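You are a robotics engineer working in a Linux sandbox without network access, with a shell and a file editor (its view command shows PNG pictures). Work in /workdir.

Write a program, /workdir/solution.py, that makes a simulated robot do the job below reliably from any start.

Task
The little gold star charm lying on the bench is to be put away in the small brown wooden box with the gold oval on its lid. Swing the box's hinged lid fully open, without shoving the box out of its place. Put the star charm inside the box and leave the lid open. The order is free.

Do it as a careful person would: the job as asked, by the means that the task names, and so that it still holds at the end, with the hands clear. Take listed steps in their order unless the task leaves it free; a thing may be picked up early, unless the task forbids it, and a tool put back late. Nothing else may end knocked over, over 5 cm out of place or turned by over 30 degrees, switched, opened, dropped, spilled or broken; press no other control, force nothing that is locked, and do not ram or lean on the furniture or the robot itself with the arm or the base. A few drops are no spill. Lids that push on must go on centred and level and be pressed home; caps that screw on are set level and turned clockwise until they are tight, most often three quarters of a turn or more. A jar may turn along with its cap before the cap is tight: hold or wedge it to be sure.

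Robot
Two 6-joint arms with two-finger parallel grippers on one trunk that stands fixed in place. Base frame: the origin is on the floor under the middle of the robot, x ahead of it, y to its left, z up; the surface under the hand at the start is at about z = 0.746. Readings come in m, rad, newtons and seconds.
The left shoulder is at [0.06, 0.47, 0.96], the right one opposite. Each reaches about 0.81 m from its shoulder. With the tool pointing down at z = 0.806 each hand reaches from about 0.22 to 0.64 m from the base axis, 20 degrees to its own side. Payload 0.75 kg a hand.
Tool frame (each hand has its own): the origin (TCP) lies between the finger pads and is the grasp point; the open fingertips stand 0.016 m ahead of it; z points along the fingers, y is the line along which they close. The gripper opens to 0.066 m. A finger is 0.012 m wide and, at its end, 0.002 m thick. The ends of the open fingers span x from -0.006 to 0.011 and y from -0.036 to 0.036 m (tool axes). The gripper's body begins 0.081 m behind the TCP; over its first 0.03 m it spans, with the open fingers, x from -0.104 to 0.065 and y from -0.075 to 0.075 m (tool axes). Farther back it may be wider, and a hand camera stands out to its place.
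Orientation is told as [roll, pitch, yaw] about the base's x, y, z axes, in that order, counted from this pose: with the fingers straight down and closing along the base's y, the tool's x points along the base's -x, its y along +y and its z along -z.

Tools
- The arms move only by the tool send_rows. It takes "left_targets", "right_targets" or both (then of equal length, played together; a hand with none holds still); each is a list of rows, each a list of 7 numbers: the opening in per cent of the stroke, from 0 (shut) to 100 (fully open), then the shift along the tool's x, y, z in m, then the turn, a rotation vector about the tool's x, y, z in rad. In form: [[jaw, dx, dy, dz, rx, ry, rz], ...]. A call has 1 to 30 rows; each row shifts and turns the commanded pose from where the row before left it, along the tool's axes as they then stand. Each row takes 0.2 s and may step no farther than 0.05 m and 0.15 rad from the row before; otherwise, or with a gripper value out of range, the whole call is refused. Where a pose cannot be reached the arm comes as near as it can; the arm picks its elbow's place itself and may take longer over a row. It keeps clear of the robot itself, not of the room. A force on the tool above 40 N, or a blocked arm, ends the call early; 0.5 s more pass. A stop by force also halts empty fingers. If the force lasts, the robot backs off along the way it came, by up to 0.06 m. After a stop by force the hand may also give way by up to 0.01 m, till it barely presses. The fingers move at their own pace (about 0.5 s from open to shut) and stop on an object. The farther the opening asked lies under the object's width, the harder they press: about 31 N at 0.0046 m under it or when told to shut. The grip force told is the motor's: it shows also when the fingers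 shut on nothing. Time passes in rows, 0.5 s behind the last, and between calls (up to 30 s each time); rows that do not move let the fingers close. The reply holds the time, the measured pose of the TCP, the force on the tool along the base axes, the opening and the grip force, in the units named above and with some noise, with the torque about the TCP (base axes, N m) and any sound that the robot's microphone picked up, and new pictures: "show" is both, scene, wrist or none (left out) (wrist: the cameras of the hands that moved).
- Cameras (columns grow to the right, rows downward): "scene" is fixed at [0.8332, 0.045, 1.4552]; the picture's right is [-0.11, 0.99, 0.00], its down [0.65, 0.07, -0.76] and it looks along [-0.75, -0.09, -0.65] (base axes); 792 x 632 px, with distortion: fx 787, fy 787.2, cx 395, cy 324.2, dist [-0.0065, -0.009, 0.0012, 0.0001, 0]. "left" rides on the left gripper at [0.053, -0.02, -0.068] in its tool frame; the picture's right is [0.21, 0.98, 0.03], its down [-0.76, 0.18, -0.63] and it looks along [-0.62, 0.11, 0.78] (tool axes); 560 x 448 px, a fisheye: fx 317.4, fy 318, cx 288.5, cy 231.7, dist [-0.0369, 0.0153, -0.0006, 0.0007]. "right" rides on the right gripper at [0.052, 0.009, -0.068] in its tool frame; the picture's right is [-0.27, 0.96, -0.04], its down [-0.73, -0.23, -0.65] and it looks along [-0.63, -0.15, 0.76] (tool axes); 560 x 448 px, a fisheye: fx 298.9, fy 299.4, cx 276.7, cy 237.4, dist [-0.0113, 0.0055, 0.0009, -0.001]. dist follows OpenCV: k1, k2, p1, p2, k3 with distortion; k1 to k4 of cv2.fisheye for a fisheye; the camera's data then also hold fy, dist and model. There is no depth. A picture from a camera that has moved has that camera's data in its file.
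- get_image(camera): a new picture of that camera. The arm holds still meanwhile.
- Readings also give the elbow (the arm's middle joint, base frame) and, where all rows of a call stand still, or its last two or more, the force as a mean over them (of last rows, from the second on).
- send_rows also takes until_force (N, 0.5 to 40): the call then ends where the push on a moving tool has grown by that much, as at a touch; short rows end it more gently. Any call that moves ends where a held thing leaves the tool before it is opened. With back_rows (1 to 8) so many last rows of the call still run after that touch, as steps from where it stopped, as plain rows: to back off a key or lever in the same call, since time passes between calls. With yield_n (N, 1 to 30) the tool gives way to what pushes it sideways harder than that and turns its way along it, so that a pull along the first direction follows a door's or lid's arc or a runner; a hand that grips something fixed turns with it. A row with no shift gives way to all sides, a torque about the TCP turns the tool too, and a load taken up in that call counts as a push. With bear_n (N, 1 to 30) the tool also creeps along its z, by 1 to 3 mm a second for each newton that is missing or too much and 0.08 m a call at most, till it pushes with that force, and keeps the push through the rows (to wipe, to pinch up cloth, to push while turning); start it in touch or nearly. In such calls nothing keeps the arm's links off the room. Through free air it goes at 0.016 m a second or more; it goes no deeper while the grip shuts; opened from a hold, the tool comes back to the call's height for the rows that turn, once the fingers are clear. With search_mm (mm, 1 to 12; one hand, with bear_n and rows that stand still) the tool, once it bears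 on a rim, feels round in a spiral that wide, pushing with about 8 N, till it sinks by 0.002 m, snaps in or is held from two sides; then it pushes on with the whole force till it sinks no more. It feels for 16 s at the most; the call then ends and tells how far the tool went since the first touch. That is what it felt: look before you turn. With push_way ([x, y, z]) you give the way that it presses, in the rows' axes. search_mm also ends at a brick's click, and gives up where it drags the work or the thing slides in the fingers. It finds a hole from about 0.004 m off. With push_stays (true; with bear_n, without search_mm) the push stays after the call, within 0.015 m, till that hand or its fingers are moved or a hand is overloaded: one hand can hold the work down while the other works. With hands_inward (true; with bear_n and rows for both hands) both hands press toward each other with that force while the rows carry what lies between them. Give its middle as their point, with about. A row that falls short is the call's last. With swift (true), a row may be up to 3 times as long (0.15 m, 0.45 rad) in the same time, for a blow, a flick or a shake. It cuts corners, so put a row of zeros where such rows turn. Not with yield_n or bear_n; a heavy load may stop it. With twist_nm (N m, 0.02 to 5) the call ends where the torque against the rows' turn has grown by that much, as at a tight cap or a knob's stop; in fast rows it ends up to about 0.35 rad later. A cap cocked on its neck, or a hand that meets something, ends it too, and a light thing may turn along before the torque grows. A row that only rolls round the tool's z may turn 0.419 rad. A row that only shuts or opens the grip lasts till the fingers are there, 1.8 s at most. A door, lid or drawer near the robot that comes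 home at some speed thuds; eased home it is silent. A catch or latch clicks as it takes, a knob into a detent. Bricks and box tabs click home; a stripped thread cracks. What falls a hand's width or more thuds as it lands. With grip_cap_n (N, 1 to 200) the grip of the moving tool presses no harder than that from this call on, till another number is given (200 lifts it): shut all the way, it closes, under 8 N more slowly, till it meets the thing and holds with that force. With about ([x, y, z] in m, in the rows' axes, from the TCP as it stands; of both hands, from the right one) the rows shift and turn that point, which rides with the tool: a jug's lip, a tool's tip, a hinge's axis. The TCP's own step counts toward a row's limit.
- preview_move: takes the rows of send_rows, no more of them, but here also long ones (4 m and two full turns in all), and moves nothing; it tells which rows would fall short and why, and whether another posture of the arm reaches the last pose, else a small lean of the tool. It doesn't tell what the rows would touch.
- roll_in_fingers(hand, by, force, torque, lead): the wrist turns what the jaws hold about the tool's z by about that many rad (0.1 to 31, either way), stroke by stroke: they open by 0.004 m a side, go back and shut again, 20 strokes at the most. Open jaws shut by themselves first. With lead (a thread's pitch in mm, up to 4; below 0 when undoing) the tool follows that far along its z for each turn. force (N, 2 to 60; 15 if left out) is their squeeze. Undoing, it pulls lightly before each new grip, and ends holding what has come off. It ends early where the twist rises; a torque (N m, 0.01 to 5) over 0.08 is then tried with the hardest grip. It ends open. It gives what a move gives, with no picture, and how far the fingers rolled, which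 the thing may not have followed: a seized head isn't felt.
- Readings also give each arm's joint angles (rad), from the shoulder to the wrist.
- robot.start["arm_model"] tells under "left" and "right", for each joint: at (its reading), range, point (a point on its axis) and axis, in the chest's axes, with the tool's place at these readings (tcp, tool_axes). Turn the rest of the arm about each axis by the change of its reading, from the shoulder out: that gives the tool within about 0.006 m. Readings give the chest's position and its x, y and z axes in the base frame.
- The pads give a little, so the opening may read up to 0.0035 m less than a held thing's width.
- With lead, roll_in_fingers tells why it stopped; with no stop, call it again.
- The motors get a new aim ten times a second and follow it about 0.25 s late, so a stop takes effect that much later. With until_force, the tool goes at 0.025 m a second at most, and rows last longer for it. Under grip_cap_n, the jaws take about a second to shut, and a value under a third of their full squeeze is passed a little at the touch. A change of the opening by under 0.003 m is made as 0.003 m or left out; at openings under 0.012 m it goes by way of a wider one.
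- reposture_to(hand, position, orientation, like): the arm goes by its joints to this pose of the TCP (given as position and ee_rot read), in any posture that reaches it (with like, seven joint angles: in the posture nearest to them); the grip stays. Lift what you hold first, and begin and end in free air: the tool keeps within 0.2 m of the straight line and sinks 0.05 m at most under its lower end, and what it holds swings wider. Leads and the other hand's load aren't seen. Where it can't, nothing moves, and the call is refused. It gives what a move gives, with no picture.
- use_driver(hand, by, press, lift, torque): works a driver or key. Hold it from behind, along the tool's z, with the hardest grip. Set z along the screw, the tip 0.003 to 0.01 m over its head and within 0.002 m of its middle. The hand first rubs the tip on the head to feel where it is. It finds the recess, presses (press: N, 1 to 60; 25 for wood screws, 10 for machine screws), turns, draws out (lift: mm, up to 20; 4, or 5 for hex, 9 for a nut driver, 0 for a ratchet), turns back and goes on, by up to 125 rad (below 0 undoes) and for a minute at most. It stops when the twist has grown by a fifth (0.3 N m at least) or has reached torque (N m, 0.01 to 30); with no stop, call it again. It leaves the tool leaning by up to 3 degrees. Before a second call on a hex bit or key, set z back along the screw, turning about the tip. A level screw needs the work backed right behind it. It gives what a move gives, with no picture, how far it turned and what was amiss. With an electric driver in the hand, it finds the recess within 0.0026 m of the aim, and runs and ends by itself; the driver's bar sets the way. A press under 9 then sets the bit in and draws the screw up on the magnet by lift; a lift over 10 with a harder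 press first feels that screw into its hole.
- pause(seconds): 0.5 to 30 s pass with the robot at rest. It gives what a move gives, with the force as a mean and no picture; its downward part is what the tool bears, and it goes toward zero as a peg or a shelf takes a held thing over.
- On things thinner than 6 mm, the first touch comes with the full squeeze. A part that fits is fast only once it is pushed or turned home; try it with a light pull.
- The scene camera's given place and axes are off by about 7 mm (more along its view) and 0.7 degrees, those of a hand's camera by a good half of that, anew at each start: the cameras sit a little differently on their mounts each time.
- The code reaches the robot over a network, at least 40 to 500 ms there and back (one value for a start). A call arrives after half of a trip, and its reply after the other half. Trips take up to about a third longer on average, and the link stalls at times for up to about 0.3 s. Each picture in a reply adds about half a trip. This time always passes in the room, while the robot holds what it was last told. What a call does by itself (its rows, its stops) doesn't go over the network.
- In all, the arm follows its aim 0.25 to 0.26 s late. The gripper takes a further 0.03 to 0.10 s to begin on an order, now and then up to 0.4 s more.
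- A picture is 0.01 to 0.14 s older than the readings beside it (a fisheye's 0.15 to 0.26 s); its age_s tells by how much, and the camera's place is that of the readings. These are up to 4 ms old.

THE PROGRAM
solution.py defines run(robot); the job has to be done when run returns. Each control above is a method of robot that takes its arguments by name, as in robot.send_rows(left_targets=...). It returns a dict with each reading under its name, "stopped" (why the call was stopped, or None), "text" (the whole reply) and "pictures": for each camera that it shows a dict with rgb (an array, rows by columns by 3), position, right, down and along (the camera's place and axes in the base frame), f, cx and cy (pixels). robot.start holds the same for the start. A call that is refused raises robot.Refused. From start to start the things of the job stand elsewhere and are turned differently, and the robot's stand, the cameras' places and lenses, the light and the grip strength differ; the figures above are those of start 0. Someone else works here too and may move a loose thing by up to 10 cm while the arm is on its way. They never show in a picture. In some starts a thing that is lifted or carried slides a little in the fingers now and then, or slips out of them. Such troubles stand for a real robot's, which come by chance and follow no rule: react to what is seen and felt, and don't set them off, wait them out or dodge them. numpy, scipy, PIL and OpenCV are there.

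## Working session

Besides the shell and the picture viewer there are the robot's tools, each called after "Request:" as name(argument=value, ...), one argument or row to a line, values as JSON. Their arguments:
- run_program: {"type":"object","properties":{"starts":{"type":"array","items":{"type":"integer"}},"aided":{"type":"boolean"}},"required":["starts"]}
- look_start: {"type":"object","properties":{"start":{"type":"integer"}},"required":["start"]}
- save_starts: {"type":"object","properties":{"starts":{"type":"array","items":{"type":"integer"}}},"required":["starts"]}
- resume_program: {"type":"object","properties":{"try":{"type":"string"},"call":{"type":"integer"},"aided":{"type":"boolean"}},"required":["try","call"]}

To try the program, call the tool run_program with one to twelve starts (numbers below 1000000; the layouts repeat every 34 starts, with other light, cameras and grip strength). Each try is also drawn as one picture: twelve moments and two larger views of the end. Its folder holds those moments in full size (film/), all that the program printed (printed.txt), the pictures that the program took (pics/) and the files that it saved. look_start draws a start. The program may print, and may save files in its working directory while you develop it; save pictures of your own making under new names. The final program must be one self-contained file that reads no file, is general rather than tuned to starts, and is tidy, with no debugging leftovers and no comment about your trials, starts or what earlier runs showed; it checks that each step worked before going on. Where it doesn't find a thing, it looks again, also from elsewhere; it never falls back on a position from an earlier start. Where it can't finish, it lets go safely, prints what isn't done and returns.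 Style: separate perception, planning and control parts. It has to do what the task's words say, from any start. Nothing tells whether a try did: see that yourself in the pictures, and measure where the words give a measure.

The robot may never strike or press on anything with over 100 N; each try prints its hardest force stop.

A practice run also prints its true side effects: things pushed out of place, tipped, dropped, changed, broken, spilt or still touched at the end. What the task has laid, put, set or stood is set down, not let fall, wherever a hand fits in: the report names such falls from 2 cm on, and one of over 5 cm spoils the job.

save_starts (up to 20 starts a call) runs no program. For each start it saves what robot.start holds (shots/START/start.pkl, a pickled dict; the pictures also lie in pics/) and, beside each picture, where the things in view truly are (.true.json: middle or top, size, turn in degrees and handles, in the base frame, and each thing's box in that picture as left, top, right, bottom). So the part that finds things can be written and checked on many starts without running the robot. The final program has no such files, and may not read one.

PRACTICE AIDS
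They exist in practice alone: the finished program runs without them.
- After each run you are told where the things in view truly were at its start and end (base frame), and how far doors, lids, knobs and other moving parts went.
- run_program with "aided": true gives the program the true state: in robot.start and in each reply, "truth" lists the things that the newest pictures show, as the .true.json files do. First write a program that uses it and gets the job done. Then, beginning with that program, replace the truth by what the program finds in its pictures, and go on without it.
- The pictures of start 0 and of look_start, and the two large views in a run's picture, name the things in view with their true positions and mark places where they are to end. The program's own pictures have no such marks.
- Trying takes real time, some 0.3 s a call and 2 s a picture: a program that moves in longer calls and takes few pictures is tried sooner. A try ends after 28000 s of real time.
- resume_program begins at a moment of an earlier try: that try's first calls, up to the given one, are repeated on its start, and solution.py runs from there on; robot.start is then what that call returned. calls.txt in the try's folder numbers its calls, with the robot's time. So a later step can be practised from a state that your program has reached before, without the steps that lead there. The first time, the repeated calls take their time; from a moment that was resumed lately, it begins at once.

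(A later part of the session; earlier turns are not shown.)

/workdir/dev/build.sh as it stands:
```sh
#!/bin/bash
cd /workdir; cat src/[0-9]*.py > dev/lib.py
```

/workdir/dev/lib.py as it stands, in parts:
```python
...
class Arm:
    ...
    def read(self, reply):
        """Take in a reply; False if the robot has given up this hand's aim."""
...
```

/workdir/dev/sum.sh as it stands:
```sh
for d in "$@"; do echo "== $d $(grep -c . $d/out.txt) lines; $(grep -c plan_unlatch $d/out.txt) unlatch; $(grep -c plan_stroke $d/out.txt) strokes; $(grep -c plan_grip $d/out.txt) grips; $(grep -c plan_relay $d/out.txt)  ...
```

Request:
run_program(
  starts=[69,90,91,103,105,116],
  aided=true,
)

```text
start 69: the program ran to its end; ended at 272 s after 127 calls; force stops 0; side effects: none; picture: runs/050_start69/film.png
truly, at the start (base frame, m): music box lid middle [0.329, 0.004, 0.822], turned to -0.0 degrees (shut 0.0, open 100.0); star charm middle [0.398, -0.161, 0.757], turned 63.0 degrees; music box middle [0.329, 0.004, 0.785], turned 98.0 degrees; music box crank middle [0.388, 0.03, 0.784], turned to 0.5 degrees (shut 0.0, open 360.0); ring middle [0.463, 0.177, 0.761], turned -68.0 degrees; nail drill bit middle [0.364, 0.264, 0.766], turned to 0.0 degrees (shut 0.0, open 360.0); brush washer key middle [0.477, -0.147, 0.782], slid to -0.0 (shut 0.0, open 0.002); bangle middle [0.5, 0.132, 0.763], turned -68.0 degrees; ring dish middle [0.494, 0.147, 0.76], turned -68.0 degrees; ring middle [0.497, 0.192, 0.762], turned -68.0 degrees; water jug middle [0.488, -0.301, 0.817], turned -79.0 degrees; make-up brush middle [0.51, 0.032, 0.764], turned 4.0 degrees; felt cleaning pad middle [0.505, 0.252, 0.768]; brush washer mat middle [0.543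, -0.128, 0.788], turned to -0.0 degrees (shut 0.0, open 360.0); make-up brush middle [0.513, 0.002, 0.764], turned 4.0 degrees; brush washer middle [0.529, -0.132, 0.793], turned -74.0 degrees
truly, at the end (base frame, m): music box lid middle [0.276, -0.002, 0.86], turned to 97.9 degrees (shut 0.0, open 100.0); star charm middle [0.319, -0.023, 0.785], turned 167.0 degrees; music box middle [0.327, 0.008, 0.785], turned 101.0 degrees; gel brush middle [0.489, 0.473, 0.834], turned -86.0 degrees; gel brush middle [0.487, 0.5, 0.834], turned -86.0 degrees; bag sealer arm middle [0.401, -0.53, 0.821], turned to -0.0 degrees (shut 0.0, open 18.0); nail polish cap middle [0.518, 0.413, 0.809], turned -110.0 degrees; nail drill switch middle [0.384, 0.354, 0.784], slid to 0.0 (shut 0.0, open 0.008); gel brush pot middle [0.488, 0.486, 0.797], turned -86.0 degrees; nail polish cap middle [0.521, 0.377, 0.809], turned -83.0 degrees; nail drill middle [0.383, 0.35, 0.767], turned -102.0 degrees; loose nail tip middle [0.402, 0.46, 0.757], turned 39.0 degrees; nail polish cap middle [0.523, 0.341, 0.809], turned -64.0 degrees; loose nail tip middle [0.438, 0.453, 0.757], turned -66.0 degrees; water jug middle [0.488, -0.301, 0.817], turned -79.0 degrees; packing board middle [0.322, -0.533, 0.766], turned -86.0 degrees
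truly, parts that move: music box lid turns from 0 (shut) to 100 (open) degrees: -0 at the start, -0 to 97.9 on the way, 97.9 at the end; music box crank turns from 0 (shut) to 360 (open) degrees: 0.5 at the start, 0.5 to 3.2 on the way, 3.2 at the end; nail drill bit turns from 0 (shut) to 360 (open) degrees: 0 at the start, 0 to 0 on the way, 0 at the end; brush washer key slides from 0 (shut) to 2 (open) mm: -0 at the start, -0 to -0 on the way, -0 at the end; brush washer mat turns from 0 (shut) to 360 (open) degrees: -0 at the start, -0 to -0 on the way, -0 at the end; nail drill switch slides from 0 (shut) to 8 (open) mm: 0 at the start, 0 to 0 on the way, 0 at the end; ultrasonic cleaner key slides from 0 (shut) to 2 (open) mm: -0 at the start, -0 to -0 on the way, -0 at the end; bag sealer arm turns from 0 (shut) to 18 (open) degrees: -0 at the start, -0 to -0 on the way, -0 at the end
The lid is open and the star lies in the box.

start 90: the program ran to its end; ended at 303 s after 142 calls; force stops 0; side effects: none; picture: runs/050_start90/film.png
truly, at the start (base frame, m): music box lid middle [0.309, 0.039, 0.821], turned to -0.0 degrees (shut 0.0, open 100.0); star charm middle [0.29, -0.295, 0.757], turned -30.0 degrees; music box middle [0.31, 0.039, 0.785], turned -60.0 degrees; music box crank middle [0.264, -0.007, 0.784], turned to 0.6 degrees (shut 0.0, open 360.0); brush washer mat middle [0.497, -0.279, 0.787], turned to -0.0 degrees (shut 0.0, open 360.0); nail drill switch middle [0.501, 0.218, 0.783], slid to 0.0 (shut 0.0, open 0.008); brush washer key middle [0.455, -0.333, 0.782], slid to -0.0 (shut 0.0, open 0.002); brush washer middle [0.488, -0.29, 0.792], turned -38.0 degrees; nail drill middle [0.502, 0.215,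 0.766], turned -68.0 degrees; nail drill bit middle [0.536, 0.133, 0.765], turned to 0.0 degrees (shut 0.0, open 360.0); ring middle [0.581, 0.038, 0.76], turned -99.0 degrees; make-up brush middle [0.572, -0.15, 0.764], turned -16.0 degrees; make-up brush middle [0.568, -0.201, 0.764], turned -21.0 degrees; nail polish cap middle [0.632, 0.157, 0.809], turned -117.0 degrees; water jug middle [0.534, -0.419, 0.816], turned -117.0 degrees; bangle middle [0.588, -0.021, 0.762], turned -99.0 degrees
truly, at the end (base frame, m): music box lid middle [0.359, 0.066, 0.859], turned to 99.8 degrees (shut 0.0, open 100.0); star charm middle [0.349, 0.015, 0.785], turned 97.0 degrees; music box middle [0.312, 0.04, 0.785], turned -61.0 degrees; water jug middle [0.534, -0.419, 0.816], turned -117.0 degrees; brush washer key middle [0.455, -0.333, 0.782], slid to -0.0 (shut 0.0, open 0.002); bag sealer arm middle [0.374, -0.646, 0.82], turned to -0.0 degrees (shut 0.0, open 18.0); brush washer mat middle [0.497, -0.279, 0.787], turned to -0.0 degrees (shut 0.0, open 360.0); brush washer middle [0.488, -0.29, 0.792], turned -38.0 degrees; packing board middle [0.296, -0.634, 0.766], turned -97.0 degrees; tin of wax middle [0.577, -0.501, 0.771], turned -97.0 degrees; emery board middle [0.572, 0.426, 0.756], turned -94.0 degrees; gel brush middle [0.652, 0.349, 0.833], turned -97.0 degrees; gel brush middle [0.649, 0.322, 0.833], turned -97.0 degrees; nail drill switch middle [0.501, 0.218, 0.783], slid to 0.0 (shut 0.0, open 0.008); loose nail tip middle [0.561, 0.326, 0.756], turned 28.0 degrees; bag sealer middle [0.371, -0.663, 0.779], turned -97.0 degrees
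truly, parts that move: music box lid turns from 0 (shut) to 100 (open) degrees: -0 at the start, -0 to 99.8 on the way, 99.8 at the end; music box crank turns from 0 (shut) to 360 (open) degrees: 0.6 at the start, 0.6 to 3.6 on the way, 3.6 at the end; brush washer mat turns from 0 (shut) to 360 (open) degrees: -0 at the start, -0 to -0 on the way, -0 at the end; nail drill switch slides from 0 (shut) to 8 (open) mm: 0 at the start, 0 to 0 on the way, 0 at the end; brush washer key slides from 0 (shut) to 2 (open) mm: -0 at the start, -0 to -0 on the way, -0 at the end; nail drill bit turns from 0 (shut) to 360 (open) degrees: 0 at the start, 0 to 0 on the way, 0 at the end; bag sealer arm turns from 0 (shut) to 18 (open) degrees: -0 at the start, -0 to -0 on the way, -0 at the end; wax warmer dial turns from 0 (shut) to 120 (open) degrees: 0 at the start, 0 to 0 on the way, 0 at the end
Setback: the work is not where it was.
The lid is open and the star lies in the box.

start 91: the program ran to its end; ended at 284 s after 151 calls; force stops 0; side effects: none; picture: runs/050_start91/film.png
truly, at the start (base frame, m): music box lid middle [0.274, 0.056, 0.817], turned to -0.0 degrees (shut 0.0, open 100.0); star charm middle [0.412, -0.101, 0.752], turned 4.0 degrees; music box middle [0.274, 0.056, 0.78], turned -178.0 degrees; brush washer key middle [0.457, -0.165, 0.777], slid to -0.0 (shut 0.0, open 0.002); music box crank middle [0.255, 0.117, 0.779], turned to 0.5 degrees (shut 0.0, open 360.0); brush washer mat middle [0.517, -0.135, 0.783], turned to -0.0 degrees (shut 0.0, open 360.0); brush washer middle [0.505, -0.141, 0.788], turned -63.0 degrees; make-up brush middle [0.481, 0.022, 0.759], turned 8.0 degrees; nail drill bit middle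 [0.448, 0.192, 0.76], turned to 0.0 degrees (shut 0.0, open 360.0); make-up brush middle [0.532, -0.011, 0.759], turned 3.0 degrees; make-up brush middle [0.545, -0.052, 0.759], turned -11.0 degrees; nail drill switch middle [0.458, 0.284, 0.779], slid to 0.0 (shut 0.0, open 0.008); water jug middle [0.527, -0.29, 0.812], turned -107.0 degrees; nail drill middle [0.458, 0.28, 0.762], turned -96.0 degrees; ring middle [0.517, 0.177, 0.756], turned -87.0 degrees; bangle middle [0.536, 0.116, 0.758], turned -87.0 degrees
truly, at the end (base frame, m): music box lid middle [0.277, 0.001, 0.855], turned to 99.9 degrees (shut 0.0, open 100.0); star charm middle [0.248, 0.046, 0.78], turned 103.0 degrees; music box middle [0.275, 0.055, 0.78], turned -178.0 degrees; bag sealer arm middle [0.405, -0.539, 0.816], turned to -0.0 degrees (shut 0.0, open 18.0); packing board middle [0.327, -0.54, 0.761], turned -87.0 degrees; bag sealer middle [0.406, -0.557, 0.775], turned -88.0 degrees; nail drill switch middle [0.458, 0.284, 0.779], slid to 0.0 (shut 0.0, open 0.008); water jug middle [0.527, -0.29, 0.812], turned -107.0 degrees; nail drill middle [0.458, 0.28, 0.762], turned -96.0 degrees; nail polish cap middle [0.557, 0.295, 0.804], turned -20.0 degrees; tin of wax middle [0.586, -0.439, 0.766], turned -87.0 degrees; tin of wax middle [0.582, -0.364, 0.766], turned -87.0 degrees; nail polish bottle middle [0.557, 0.295, 0.773], turned -20.0 degrees; lash comb middle [0.538, -0.596, 0.756], turned -87.0 degrees; cuticle pusher middle [0.568, -0.595, 0.757], turned -87.0 degrees; brush washer key middle [0.457, -0.165, 0.777], slid to -0.0 (shut 0.0, open 0.002)
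truly, parts that move: music box lid turns from 0 (shut) to 100 (open) degrees: -0 at the start, -0 to 99.9 on the way, 99.9 at the end; brush washer key slides from 0 (shut) to 2 (open) mm: -0 at the start, -0 to -0 on the way, -0 at the end; music box crank turns from 0 (shut) to 360 (open) degrees: 0.5 at the start, 0.5 to 1.4 on the way, 1.4 at the end; brush washer mat turns from 0 (shut) to 360 (open) degrees: -0 at the start, -0 to -0 on the way, -0 at the end; nail drill bit turns from 0 (shut) to 360 (open) degrees: 0 at the start, 0 to 0 on the way, 0 at the end; nail drill switch slides from 0 (shut) to 8 (open) mm: 0 at the start, 0 to 0 on the way, 0 at the end; bag sealer arm turns from 0 (shut) to 18 (open) degrees: -0 at the start, -0 to -0 on the way, -0 at the end; music box swan turns from 0 (shut) to 360 (open) degrees: 0 at the start, -1.9 to 0 on the way, -1.9 at the end
Setback: the work is not where it was.
The lid is open and the star lies in the box.

start 103: the program ran to its end; ended at 464 s after 204 calls; force stops 0; side effects: none; picture: runs/050_start103/film.png
truly, at the start (base frame, m): music box lid middle [0.329, 0.004, 0.822], turned to -0.0 degrees (shut 0.0, open 100.0); star charm middle [0.398, -0.161, 0.757], turned 63.0 degrees; music box middle [0.329, 0.004, 0.785], turned 98.0 degrees; music box crank middle [0.388, 0.03, 0.784], turned to 0.5 degrees (shut 0.0, open 360.0); ring middle [0.463, 0.177, 0.761], turned -68.0 degrees; nail drill bit middle [0.364, 0.264, 0.766], turned to 0.0 degrees (shut 0.0, open 360.0); bangle middle [0.5, 0.131, 0.763], turned -68.0 degrees; ring dish middle [0.494, 0.147, 0.76], turned -68.0 degrees; ring middle [0.497, 0.191, 0.762], turned -68.0 degrees;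 felt cleaning pad middle [0.505, 0.252, 0.768]; make-up brush middle [0.51, 0.031, 0.764], turned 4.0 degrees; nail drill switch middle [0.384, 0.354, 0.784], slid to 0.0 (shut 0.0, open 0.008); make-up brush middle [0.513, 0.002, 0.764], turned 4.0 degrees; nail drill middle [0.383, 0.35, 0.767], turned -102.0 degrees; nail polish cap middle [0.523, 0.341, 0.809], turned -64.0 degrees; make-up brush middle [0.52, -0.041, 0.764], turned 8.0 degrees
truly, at the end (base frame, m): music box lid middle [0.278, -0.005, 0.86], turned to 97.5 degrees (shut 0.0, open 100.0); star charm middle [0.32, -0.029, 0.785], turned 160.0 degrees; music box middle [0.329, 0.006, 0.785], turned 101.0 degrees; gel brush middle [0.489, 0.473, 0.834], turned -86.0 degrees; gel brush middle [0.487, 0.499, 0.834], turned -86.0 degrees; bag sealer arm middle [0.4, -0.53, 0.821], turned to -0.0 degrees (shut 0.0, open 18.0); nail polish cap middle [0.518, 0.413, 0.809], turned -110.0 degrees; nail drill switch middle [0.384, 0.354, 0.784], slid to 0.0 (shut 0.0, open 0.008); nail polish cap middle [0.521, 0.377, 0.809], turned -83.0 degrees; gel brush pot middle [0.488, 0.486, 0.797], turned -86.0 degrees; nail polish cap middle [0.523, 0.341, 0.809], turned -64.0 degrees; nail drill middle [0.383, 0.35, 0.767], turned -102.0 degrees; loose nail tip middle [0.403, 0.46, 0.757], turned 39.0 degrees; loose nail tip middle [0.438, 0.452, 0.757], turned -66.0 degrees; water jug middle [0.488, -0.301, 0.817], turned -79.0 degrees; nail polish bottle middle [0.518, 0.413, 0.778], turned -110.0 degrees
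truly, parts that move: music box lid turns from 0 (shut) to 100 (open) degrees: -0 at the start, -0 to 97.5 on the way, 97.5 at the end; music box crank turns from 0 (shut) to 360 (open) degrees: 0.5 at the start, 0.5 to 18.1 on the way, 18 at the end; nail drill bit turns from 0 (shut) to 360 (open) degrees: 0 at the start, 0 to 0 on the way, 0 at the end; nail drill switch slides from 0 (shut) to 8 (open) mm: 0 at the start, 0 to 0 on the way, 0 at the end; bag sealer arm turns from 0 (shut) to 18 (open) degrees: -0 at the start, -0 to -0 on the way, -0 at the end; brush washer key slides from 0 (shut) to 2 (open) mm: -0 at the start, -0 to -0 on the way, -0 at the end; brush washer mat turns from 0 (shut) to 360 (open) degrees: -0 at the start, -0 to -0 on the way, -0 at the end; ultrasonic cleaner key slides from 0 (shut) to 2 (open) mm: -0 at the start, -0 to -0 on the way, -0 at the end
Setback: the left hand was stopped: stopped in row 6 (left hand): the held thing left the tool; the commanded pose is now the measured one.
The lid is open and the star lies in the box.

start 105: the program ran to its end; ended at 359 s after 163 calls; force stops 0; side effects: none; picture: runs/050_start105/film.png
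truly, at the start (base frame, m): music box lid middle [0.303, 0.152, 0.822], turned to -0.0 degrees (shut 0.0, open 100.0); star charm middle [0.348, -0.269, 0.757], turned 166.0 degrees; music box middle [0.303, 0.152, 0.785], turned 179.0 degrees; music box crank middle [0.287, 0.214, 0.784], turned to 0.5 degrees (shut 0.0, open 360.0); brush washer key middle [0.46, -0.222, 0.782], slid to -0.0 (shut 0.0, open 0.002); nail drill switch middle [0.454, 0.29, 0.784], slid to 0.0 (shut 0.0, open 0.008); nail drill middle [0.456, 0.287, 0.767], turned -52.0 degrees; brush washer mat middle [0.528, -0.227, 0.788], turned to -0.0 degrees (shut 0.0, open 360.0); brush washer middle [0.514, -0.226, 0.793], turned -94.0 degrees; nail polish cap middle [0.554, 0.239, 0.809], turned -56.0 degrees; make-up brush middle [0.537, -0.097, 0.764], turned -4.0 degrees; make-up brush middle [0.54, -0.056, 0.764], turned 9.0 degrees; make-up brush middle [0.535, -0.127, 0.764], turned -4.0 degrees; bangle middle [0.545, 0.033, 0.763], turned -85.0 degrees; nail drill bit middle [0.511, 0.218, 0.765], turned to 0.0 degrees (shut 0.0, open 360.0); ring middle [0.523, 0.089, 0.761], turned -85.0 degrees
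truly, at the end (base frame, m): music box lid middle [0.303, 0.098, 0.86], turned to 99.8 degrees (shut 0.0, open 100.0); star charm middle [0.336, 0.128, 0.785], turned -150.0 degrees; music box middle [0.303, 0.151, 0.785], turned 180.0 degrees; water jug middle [0.501, -0.374, 0.817], turned -114.0 degrees; bag sealer arm middle [0.351, -0.608, 0.821], turned to -0.0 degrees (shut 0.0, open 18.0); gel brush middle [0.581, 0.399, 0.834], turned -94.0 degrees; gel brush middle [0.58, 0.372, 0.834], turned -94.0 degrees; nail drill switch middle [0.454, 0.29, 0.784], slid to 0.0 (shut 0.0, open 0.008); emery board middle [0.498, 0.472, 0.756], turned -91.0 degrees; loose nail tip middle [0.495, 0.383, 0.757], turned 44.0 degrees; nail drill middle [0.456, 0.287, 0.767], turned -52.0 degrees; tin of wax middle [0.547, -0.454, 0.771], turned -94.0 degrees; gel brush pot middle [0.58, 0.386, 0.797], turned -94.0 degrees; emery board middle [0.533, 0.485, 0.756], turned 79.0 degrees; tin of wax middle [0.542, -0.529, 0.771], turned -94.0 degrees; loose nail tip middle [0.527, 0.36, 0.757], turned -74.0 degrees
truly, parts that move: music box lid turns from 0 (shut) to 100 (open) degrees: -0 at the start, -0 to 99.8 on the way, 99.8 at the end; music box crank turns from 0 (shut) to 360 (open) degrees: 0.5 at the start, 0.2 to 0.7 on the way, 0.5 at the end; brush washer key slides from 0 (shut) to 2 (open) mm: -0 at the start, -0 to -0 on the way, -0 at the end; nail drill switch slides from 0 (shut) to 8 (open) mm: 0 at the start, 0 to 0 on the way, 0 at the end; brush washer mat turns from 0 (shut) to 360 (open) degrees: -0 at the start, -0 to -0 on the way, -0 at the end; nail drill bit turns from 0 (shut) to 360 (open) degrees: 0 at the start, 0 to 0 on the way, 0 at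 the end; bag sealer arm turns from 0 (shut) to 18 (open) degrees: -0 at the start, -0 to -0 on the way, -0 at the end; wax warmer dial turns from 0 (shut) to 120 (open) degrees: 0 at the start, 0 to 0 on the way, 0 at the end
The lid is open and the star lies in the box.

start 116: the program ran to its end; ended at 499 s after 242 calls; force stops 4, the hardest at 40 N; side effects: none; picture: runs/050_start116/film.png
truly, at the start (base frame, m): music box lid middle [0.422, 0.0, 0.811], turned to -0.0 degrees (shut 0.0, open 100.0); star charm middle [0.314, -0.091, 0.746], turned -92.0 degrees; music box middle [0.422, 0.0, 0.774], turned 134.0 degrees; music box crank middle [0.455, 0.055, 0.773], turned to 0.5 degrees (shut 0.0, open 360.0); nail drill bit middle [0.45, 0.205, 0.754], turned to 0.0 degrees (shut 0.0, open 360.0); nail drill switch middle [0.448, 0.296, 0.773], slid to 0.0 (shut 0.0, open 0.008); nail drill middle [0.448, 0.293, 0.756], turned -89.0 degrees; brush washer key middle [0.561, -0.152, 0.771], slid to -0.0 (shut 0.0, open 0.002); bangle middle [0.526, 0.068, 0.751], turned -126.0 degrees; ring middle [0.545, 0.125, 0.75], turned -126.0 degrees; ring dish middle [0.536, 0.081, 0.749], turned -126.0 degrees; nail polish cap middle [0.576, 0.284, 0.798], turned -69.0 degrees; ring middle [0.576, 0.103, 0.75], turned -126.0 degrees; felt cleaning pad middle [0.589, 0.19, 0.756]; brush washer mat middle [0.616, -0.193, 0.776], turned to -0.0 degrees (shut 0.0, open 360.0); water jug middle [0.575, -0.339, 0.806], turned -109.0 degrees
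truly, at the end (base frame, m): music box lid middle [0.38, -0.039, 0.849], turned to 99.9 degrees (shut 0.0, open 100.0); star charm middle [0.383, 0.009, 0.774], turned -103.0 degrees; music box middle [0.419, -0.002, 0.774], turned 133.0 degrees; bag sealer arm middle [0.448, -0.586, 0.809], turned to -0.0 degrees (shut 0.0, open 18.0); packing board middle [0.37, -0.586, 0.793], turned -88.0 degrees; gel brush middle [0.583, 0.438, 0.823], turned -89.0 degrees; gel brush middle [0.583, 0.412, 0.823], turned -89.0 degrees; nail drill switch middle [0.448, 0.296, 0.773], slid to 0.0 (shut 0.0, open 0.008); loose nail tip middle [0.496, 0.403, 0.745], turned 36.0 degrees; emery board middle [0.493, 0.503, 0.745], turned -86.0 degrees; nail drill middle [0.448, 0.293, 0.756], turned -89.0 degrees; water jug middle [0.575, -0.339, 0.806], turned -109.0 degrees; gel brush pot middle [0.583, 0.425, 0.786], turned -89.0 degrees; bag sealer middle [0.448, -0.604, 0.769], turned -89.0 degrees; loose nail tip middle [0.532, 0.394, 0.745], turned -69.0 degrees; emery board middle [0.527, 0.519, 0.745], turned -96.0 degrees
truly, parts that move: music box lid turns from 0 (shut) to 100 (open) degrees: -0 at the start, -0 to 100 on the way, 99.9 at the end; music box crank turns from 0 (shut) to 360 (open) degrees: 0.5 at the start, 0.5 to 11.8 on the way, 11.8 at the end; nail drill bit turns from 0 (shut) to 360 (open) degrees: 0 at the start, 0 to 0 on the way, 0 at the end; nail drill switch slides from 0 (shut) to 8 (open) mm: 0 at the start, 0 to 0 on the way, 0 at the end; brush washer key slides from 0 (shut) to 2 (open) mm: -0 at the start, -0 to -0 on the way, -0 at the end; brush washer mat turns from 0 (shut) to 360 (open) degrees: -0 at the start, -0 to -0 on the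 way, -0 at the end; bag sealer arm turns from 0 (shut) to 18 (open) degrees: -0 at the start, -0 to -0 on the way, -0 at the end; ultrasonic cleaner key slides from 0 (shut) to 2 (open) mm: -0 at the start, -0 to -0 on the way, -0 at the end
Setback: the left hand was stopped: stopped in row 9 (left hand): the held thing left the tool; the commanded pose is now the measured one.
The lid is open and the star lies in the box.
```

```bash
cd /workdir && bash dev/sum.sh runs/050_start103 runs/050_start116 | cut -c1-110; grep -A1 '!! .*force on' runs/050_start116/out.txt | grep -v -e '!!' -e '^--' | sed -E 's/ +/ /g; s/ star.*//' | cut -c1-160; python - <<'E'
import glob,re
for d in sorted(glob.glob('/workdir/runs/04[1-9]_*')+glob.glob('/workdir/runs/05*')):
    try: L=open(d+'/out.txt').read().split('\n')
    except: continue
    for i,l in enumerate(L):
        if 'k held' in l:
            g=lambda s:(re.findall(r' lid ([\d.]+) box \[0',s) or ['-'])[-1]
            seen=re.findall(r'seen ([\d.]+)',l)[0];s=[x for x in L[i:i+6] if 'sight' in x]
            if g(l)!='-': print(d[14:].replace('_start',':'),seen,g(l),'>',g(L[i+1]),g(L[i+3]),re.findall(r'\] lid ([\d.]+)',s[0])[0] if s else '',end=' | ')
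E
```

```text
== runs/050_start103 195 lines; 2 unlatch; 3 strokes; 1 grips; 0 relays; maxtilt  t0 star
   !! 71 stopped in row 6 (left hand): the held thing left the tool;  [] None
   !! Setback 71 the left hand was stopped: stopped in row 6 (left hand): the held thing left the tool; the co
lid 97.5 box [0.329, 0.006, 0.785] 101.0 t0 star [0.32, -0.029, 0.785] t0
== runs/050_start116 245 lines; 1 unlatch; 4 strokes; 3 grips; 1 relays; maxtilt  t0 star
   !! 185 stopped in row 9 (left hand): the held thing left the tool;  [] None
   !! Setback 185 the left hand was stopped: stopped in row 9 (left hand): the held thing left the tool; the c
   !! 210 stopped in row 6 (left hand): the force on the tool passed i [] None
   !! 211 stopped in row 3 (left hand): the force on the tool passed i [] None
   !! 213 stopped in row 4 (left hand): the force on the tool passed i [] None
   !! 222 stopped in row 4 (left hand): the force on the tool passed i [] None
lid 99.9 box [0.419, -0.002, 0.774] 133.0 t0 star [0.383, 0.009, 0.774] t0
212 l glide<stand_astride_star<pick_star at [ 305.6 -140.7 766.3] miss [ 1.1 -2.9 8.2] w 44.1 F [-5. 12. -6.] lid 99.9 box [0.419, -0.002, 0.774] 133.0 t0
214 l glide<settle<touch_down at [ 303.1 -135.7 758.9] miss [ 1.3 -1.4 4.9] w 44.1 F [ 13. -36. -6.] lid 99.9 box [0.419, -0.002, 0.774] 133.0 t0
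223 l glide<pick_star<g at [ 289. -110.8 846.6] miss [ 1. 2.1 -11. ] w 24.6 F [ -1. 4. -10.] lid 99.9 box [0.419, -0.002, 0.774] 133.0 t0
041:1 93.6 92.5 > 98.5 98.5 99.5 | 041:12 95.4 96.9 > 100.0 98.8 97.6 | 041:15 93.3 92.0 > 98.1 98.0 98.9 | 041:2 93.1 91.8 > 96.4 96.4 96.1 | 041:2 96.2 96.2 > 99.8 99.8 99.6 | 041:39 93.5 93.3 > 98.9 98.9 98.7 | 041:41 94.0 96.2 > 100.0 100.0 98.0 | 042:35 91.6 90.7 > 98.2 98.2 98.3 | 042:36 94.3 93.9 > 98.3 98.4 97.8 | 042:37 94.2 94.3 > 99.6 99.8 99.6 | 042:40 93.9 94.8 > 98.5 98.4 97.9 | 042:44 91.6 91.7 > 98.9 99.0 99.1 | 042:48 93.6 94.5 > 100.0 100.0 99.7 | 042:49 91.7 90.9 > 99.0 99.0 99.8 | 042:51 92.3 92.8 > 98.7 98.7 99.6 | 045:23 93.7 93.0 > 99.1 99.3 99.9 | 046:54 93.9 94.2 > 99.0 99.0 98.0 | 046:55 92.0 92.0 > 97.9 97.9 98.0 | 046:56 92.8 92.5 > 99.1 99.3 99.7 | 046:57 94.2 93.7 > 99.9 100.0 100.2 | 046:71 93.5 93.3 > 100.0 100.0 100.5 | 046:78 92.0 92.0 > 99.2 99.2 98.7 | 049:42 92.2 91.4 > 97.2 97.2 99.6 | 049:69 93.1 91.3 > 97.8 97.8 99.4 | 049:70 93.5 94.0 > 99.4 99.3 98.7 | 049:82 94.0 95.0 > 100.0 100.0 99.7 | 049:83 94.6 94.2 > 99.4 99.2 99.5 | 050:103 93.9 91.9 > 97.4 97.4 97.7 | 050:105 94.3 94.2 > 99.8 99.8 99.9 | 050:116 94.3 95.4 > 100.0 99.9 99.1 | 050:69 92.0 90.0 > 97.4 97.4 98.4 | 050:90 93.8 93.9 > 99.8 99.8 99.8 | 050:91 94.8 94.2 > 99.9 99.9 100.0 | 
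```

```bash
cd /workdir && bash dev/build.sh && cp dev/lib.py solution.py && python -m py_compile solution.py && awk 'length>120' solution.py; python -m pyflakes solution.py 2>&1 | head -5; grep -n "open(\|pickle\|truth\|print(" solution.py; python - <<'E'
import re,ast
s=open('/workdir/solution.py').read();t=ast.parse(s)
names={n.name for n in ast.walk(t) if isinstance(n,(ast.FunctionDef,ast.ClassDef))}|{x.id for n in t.body if isinstance(n,ast.Assign) for g in n.targets for x in ast.walk(g) if isinstance(x,ast.Name)}
print('unused',[n for n in names if len(re.findall(r'\b'+n+r'\b',s))<2 and not n.startswith('__')])
E
wc -l solution.py; md5sum solution.py
```

```text
python3.13: No module named pyflakes
1959:            print(f"Setback: {setback}.")
1964:        print(f"Not done: {' and '.join(job.undone())}.")
1966:        print("The lid is open and the star lies in the box.")
unused ['run']
1966 solution.py
72d51a2d68fe3ad0f57aee68130aa533  solution.py
```

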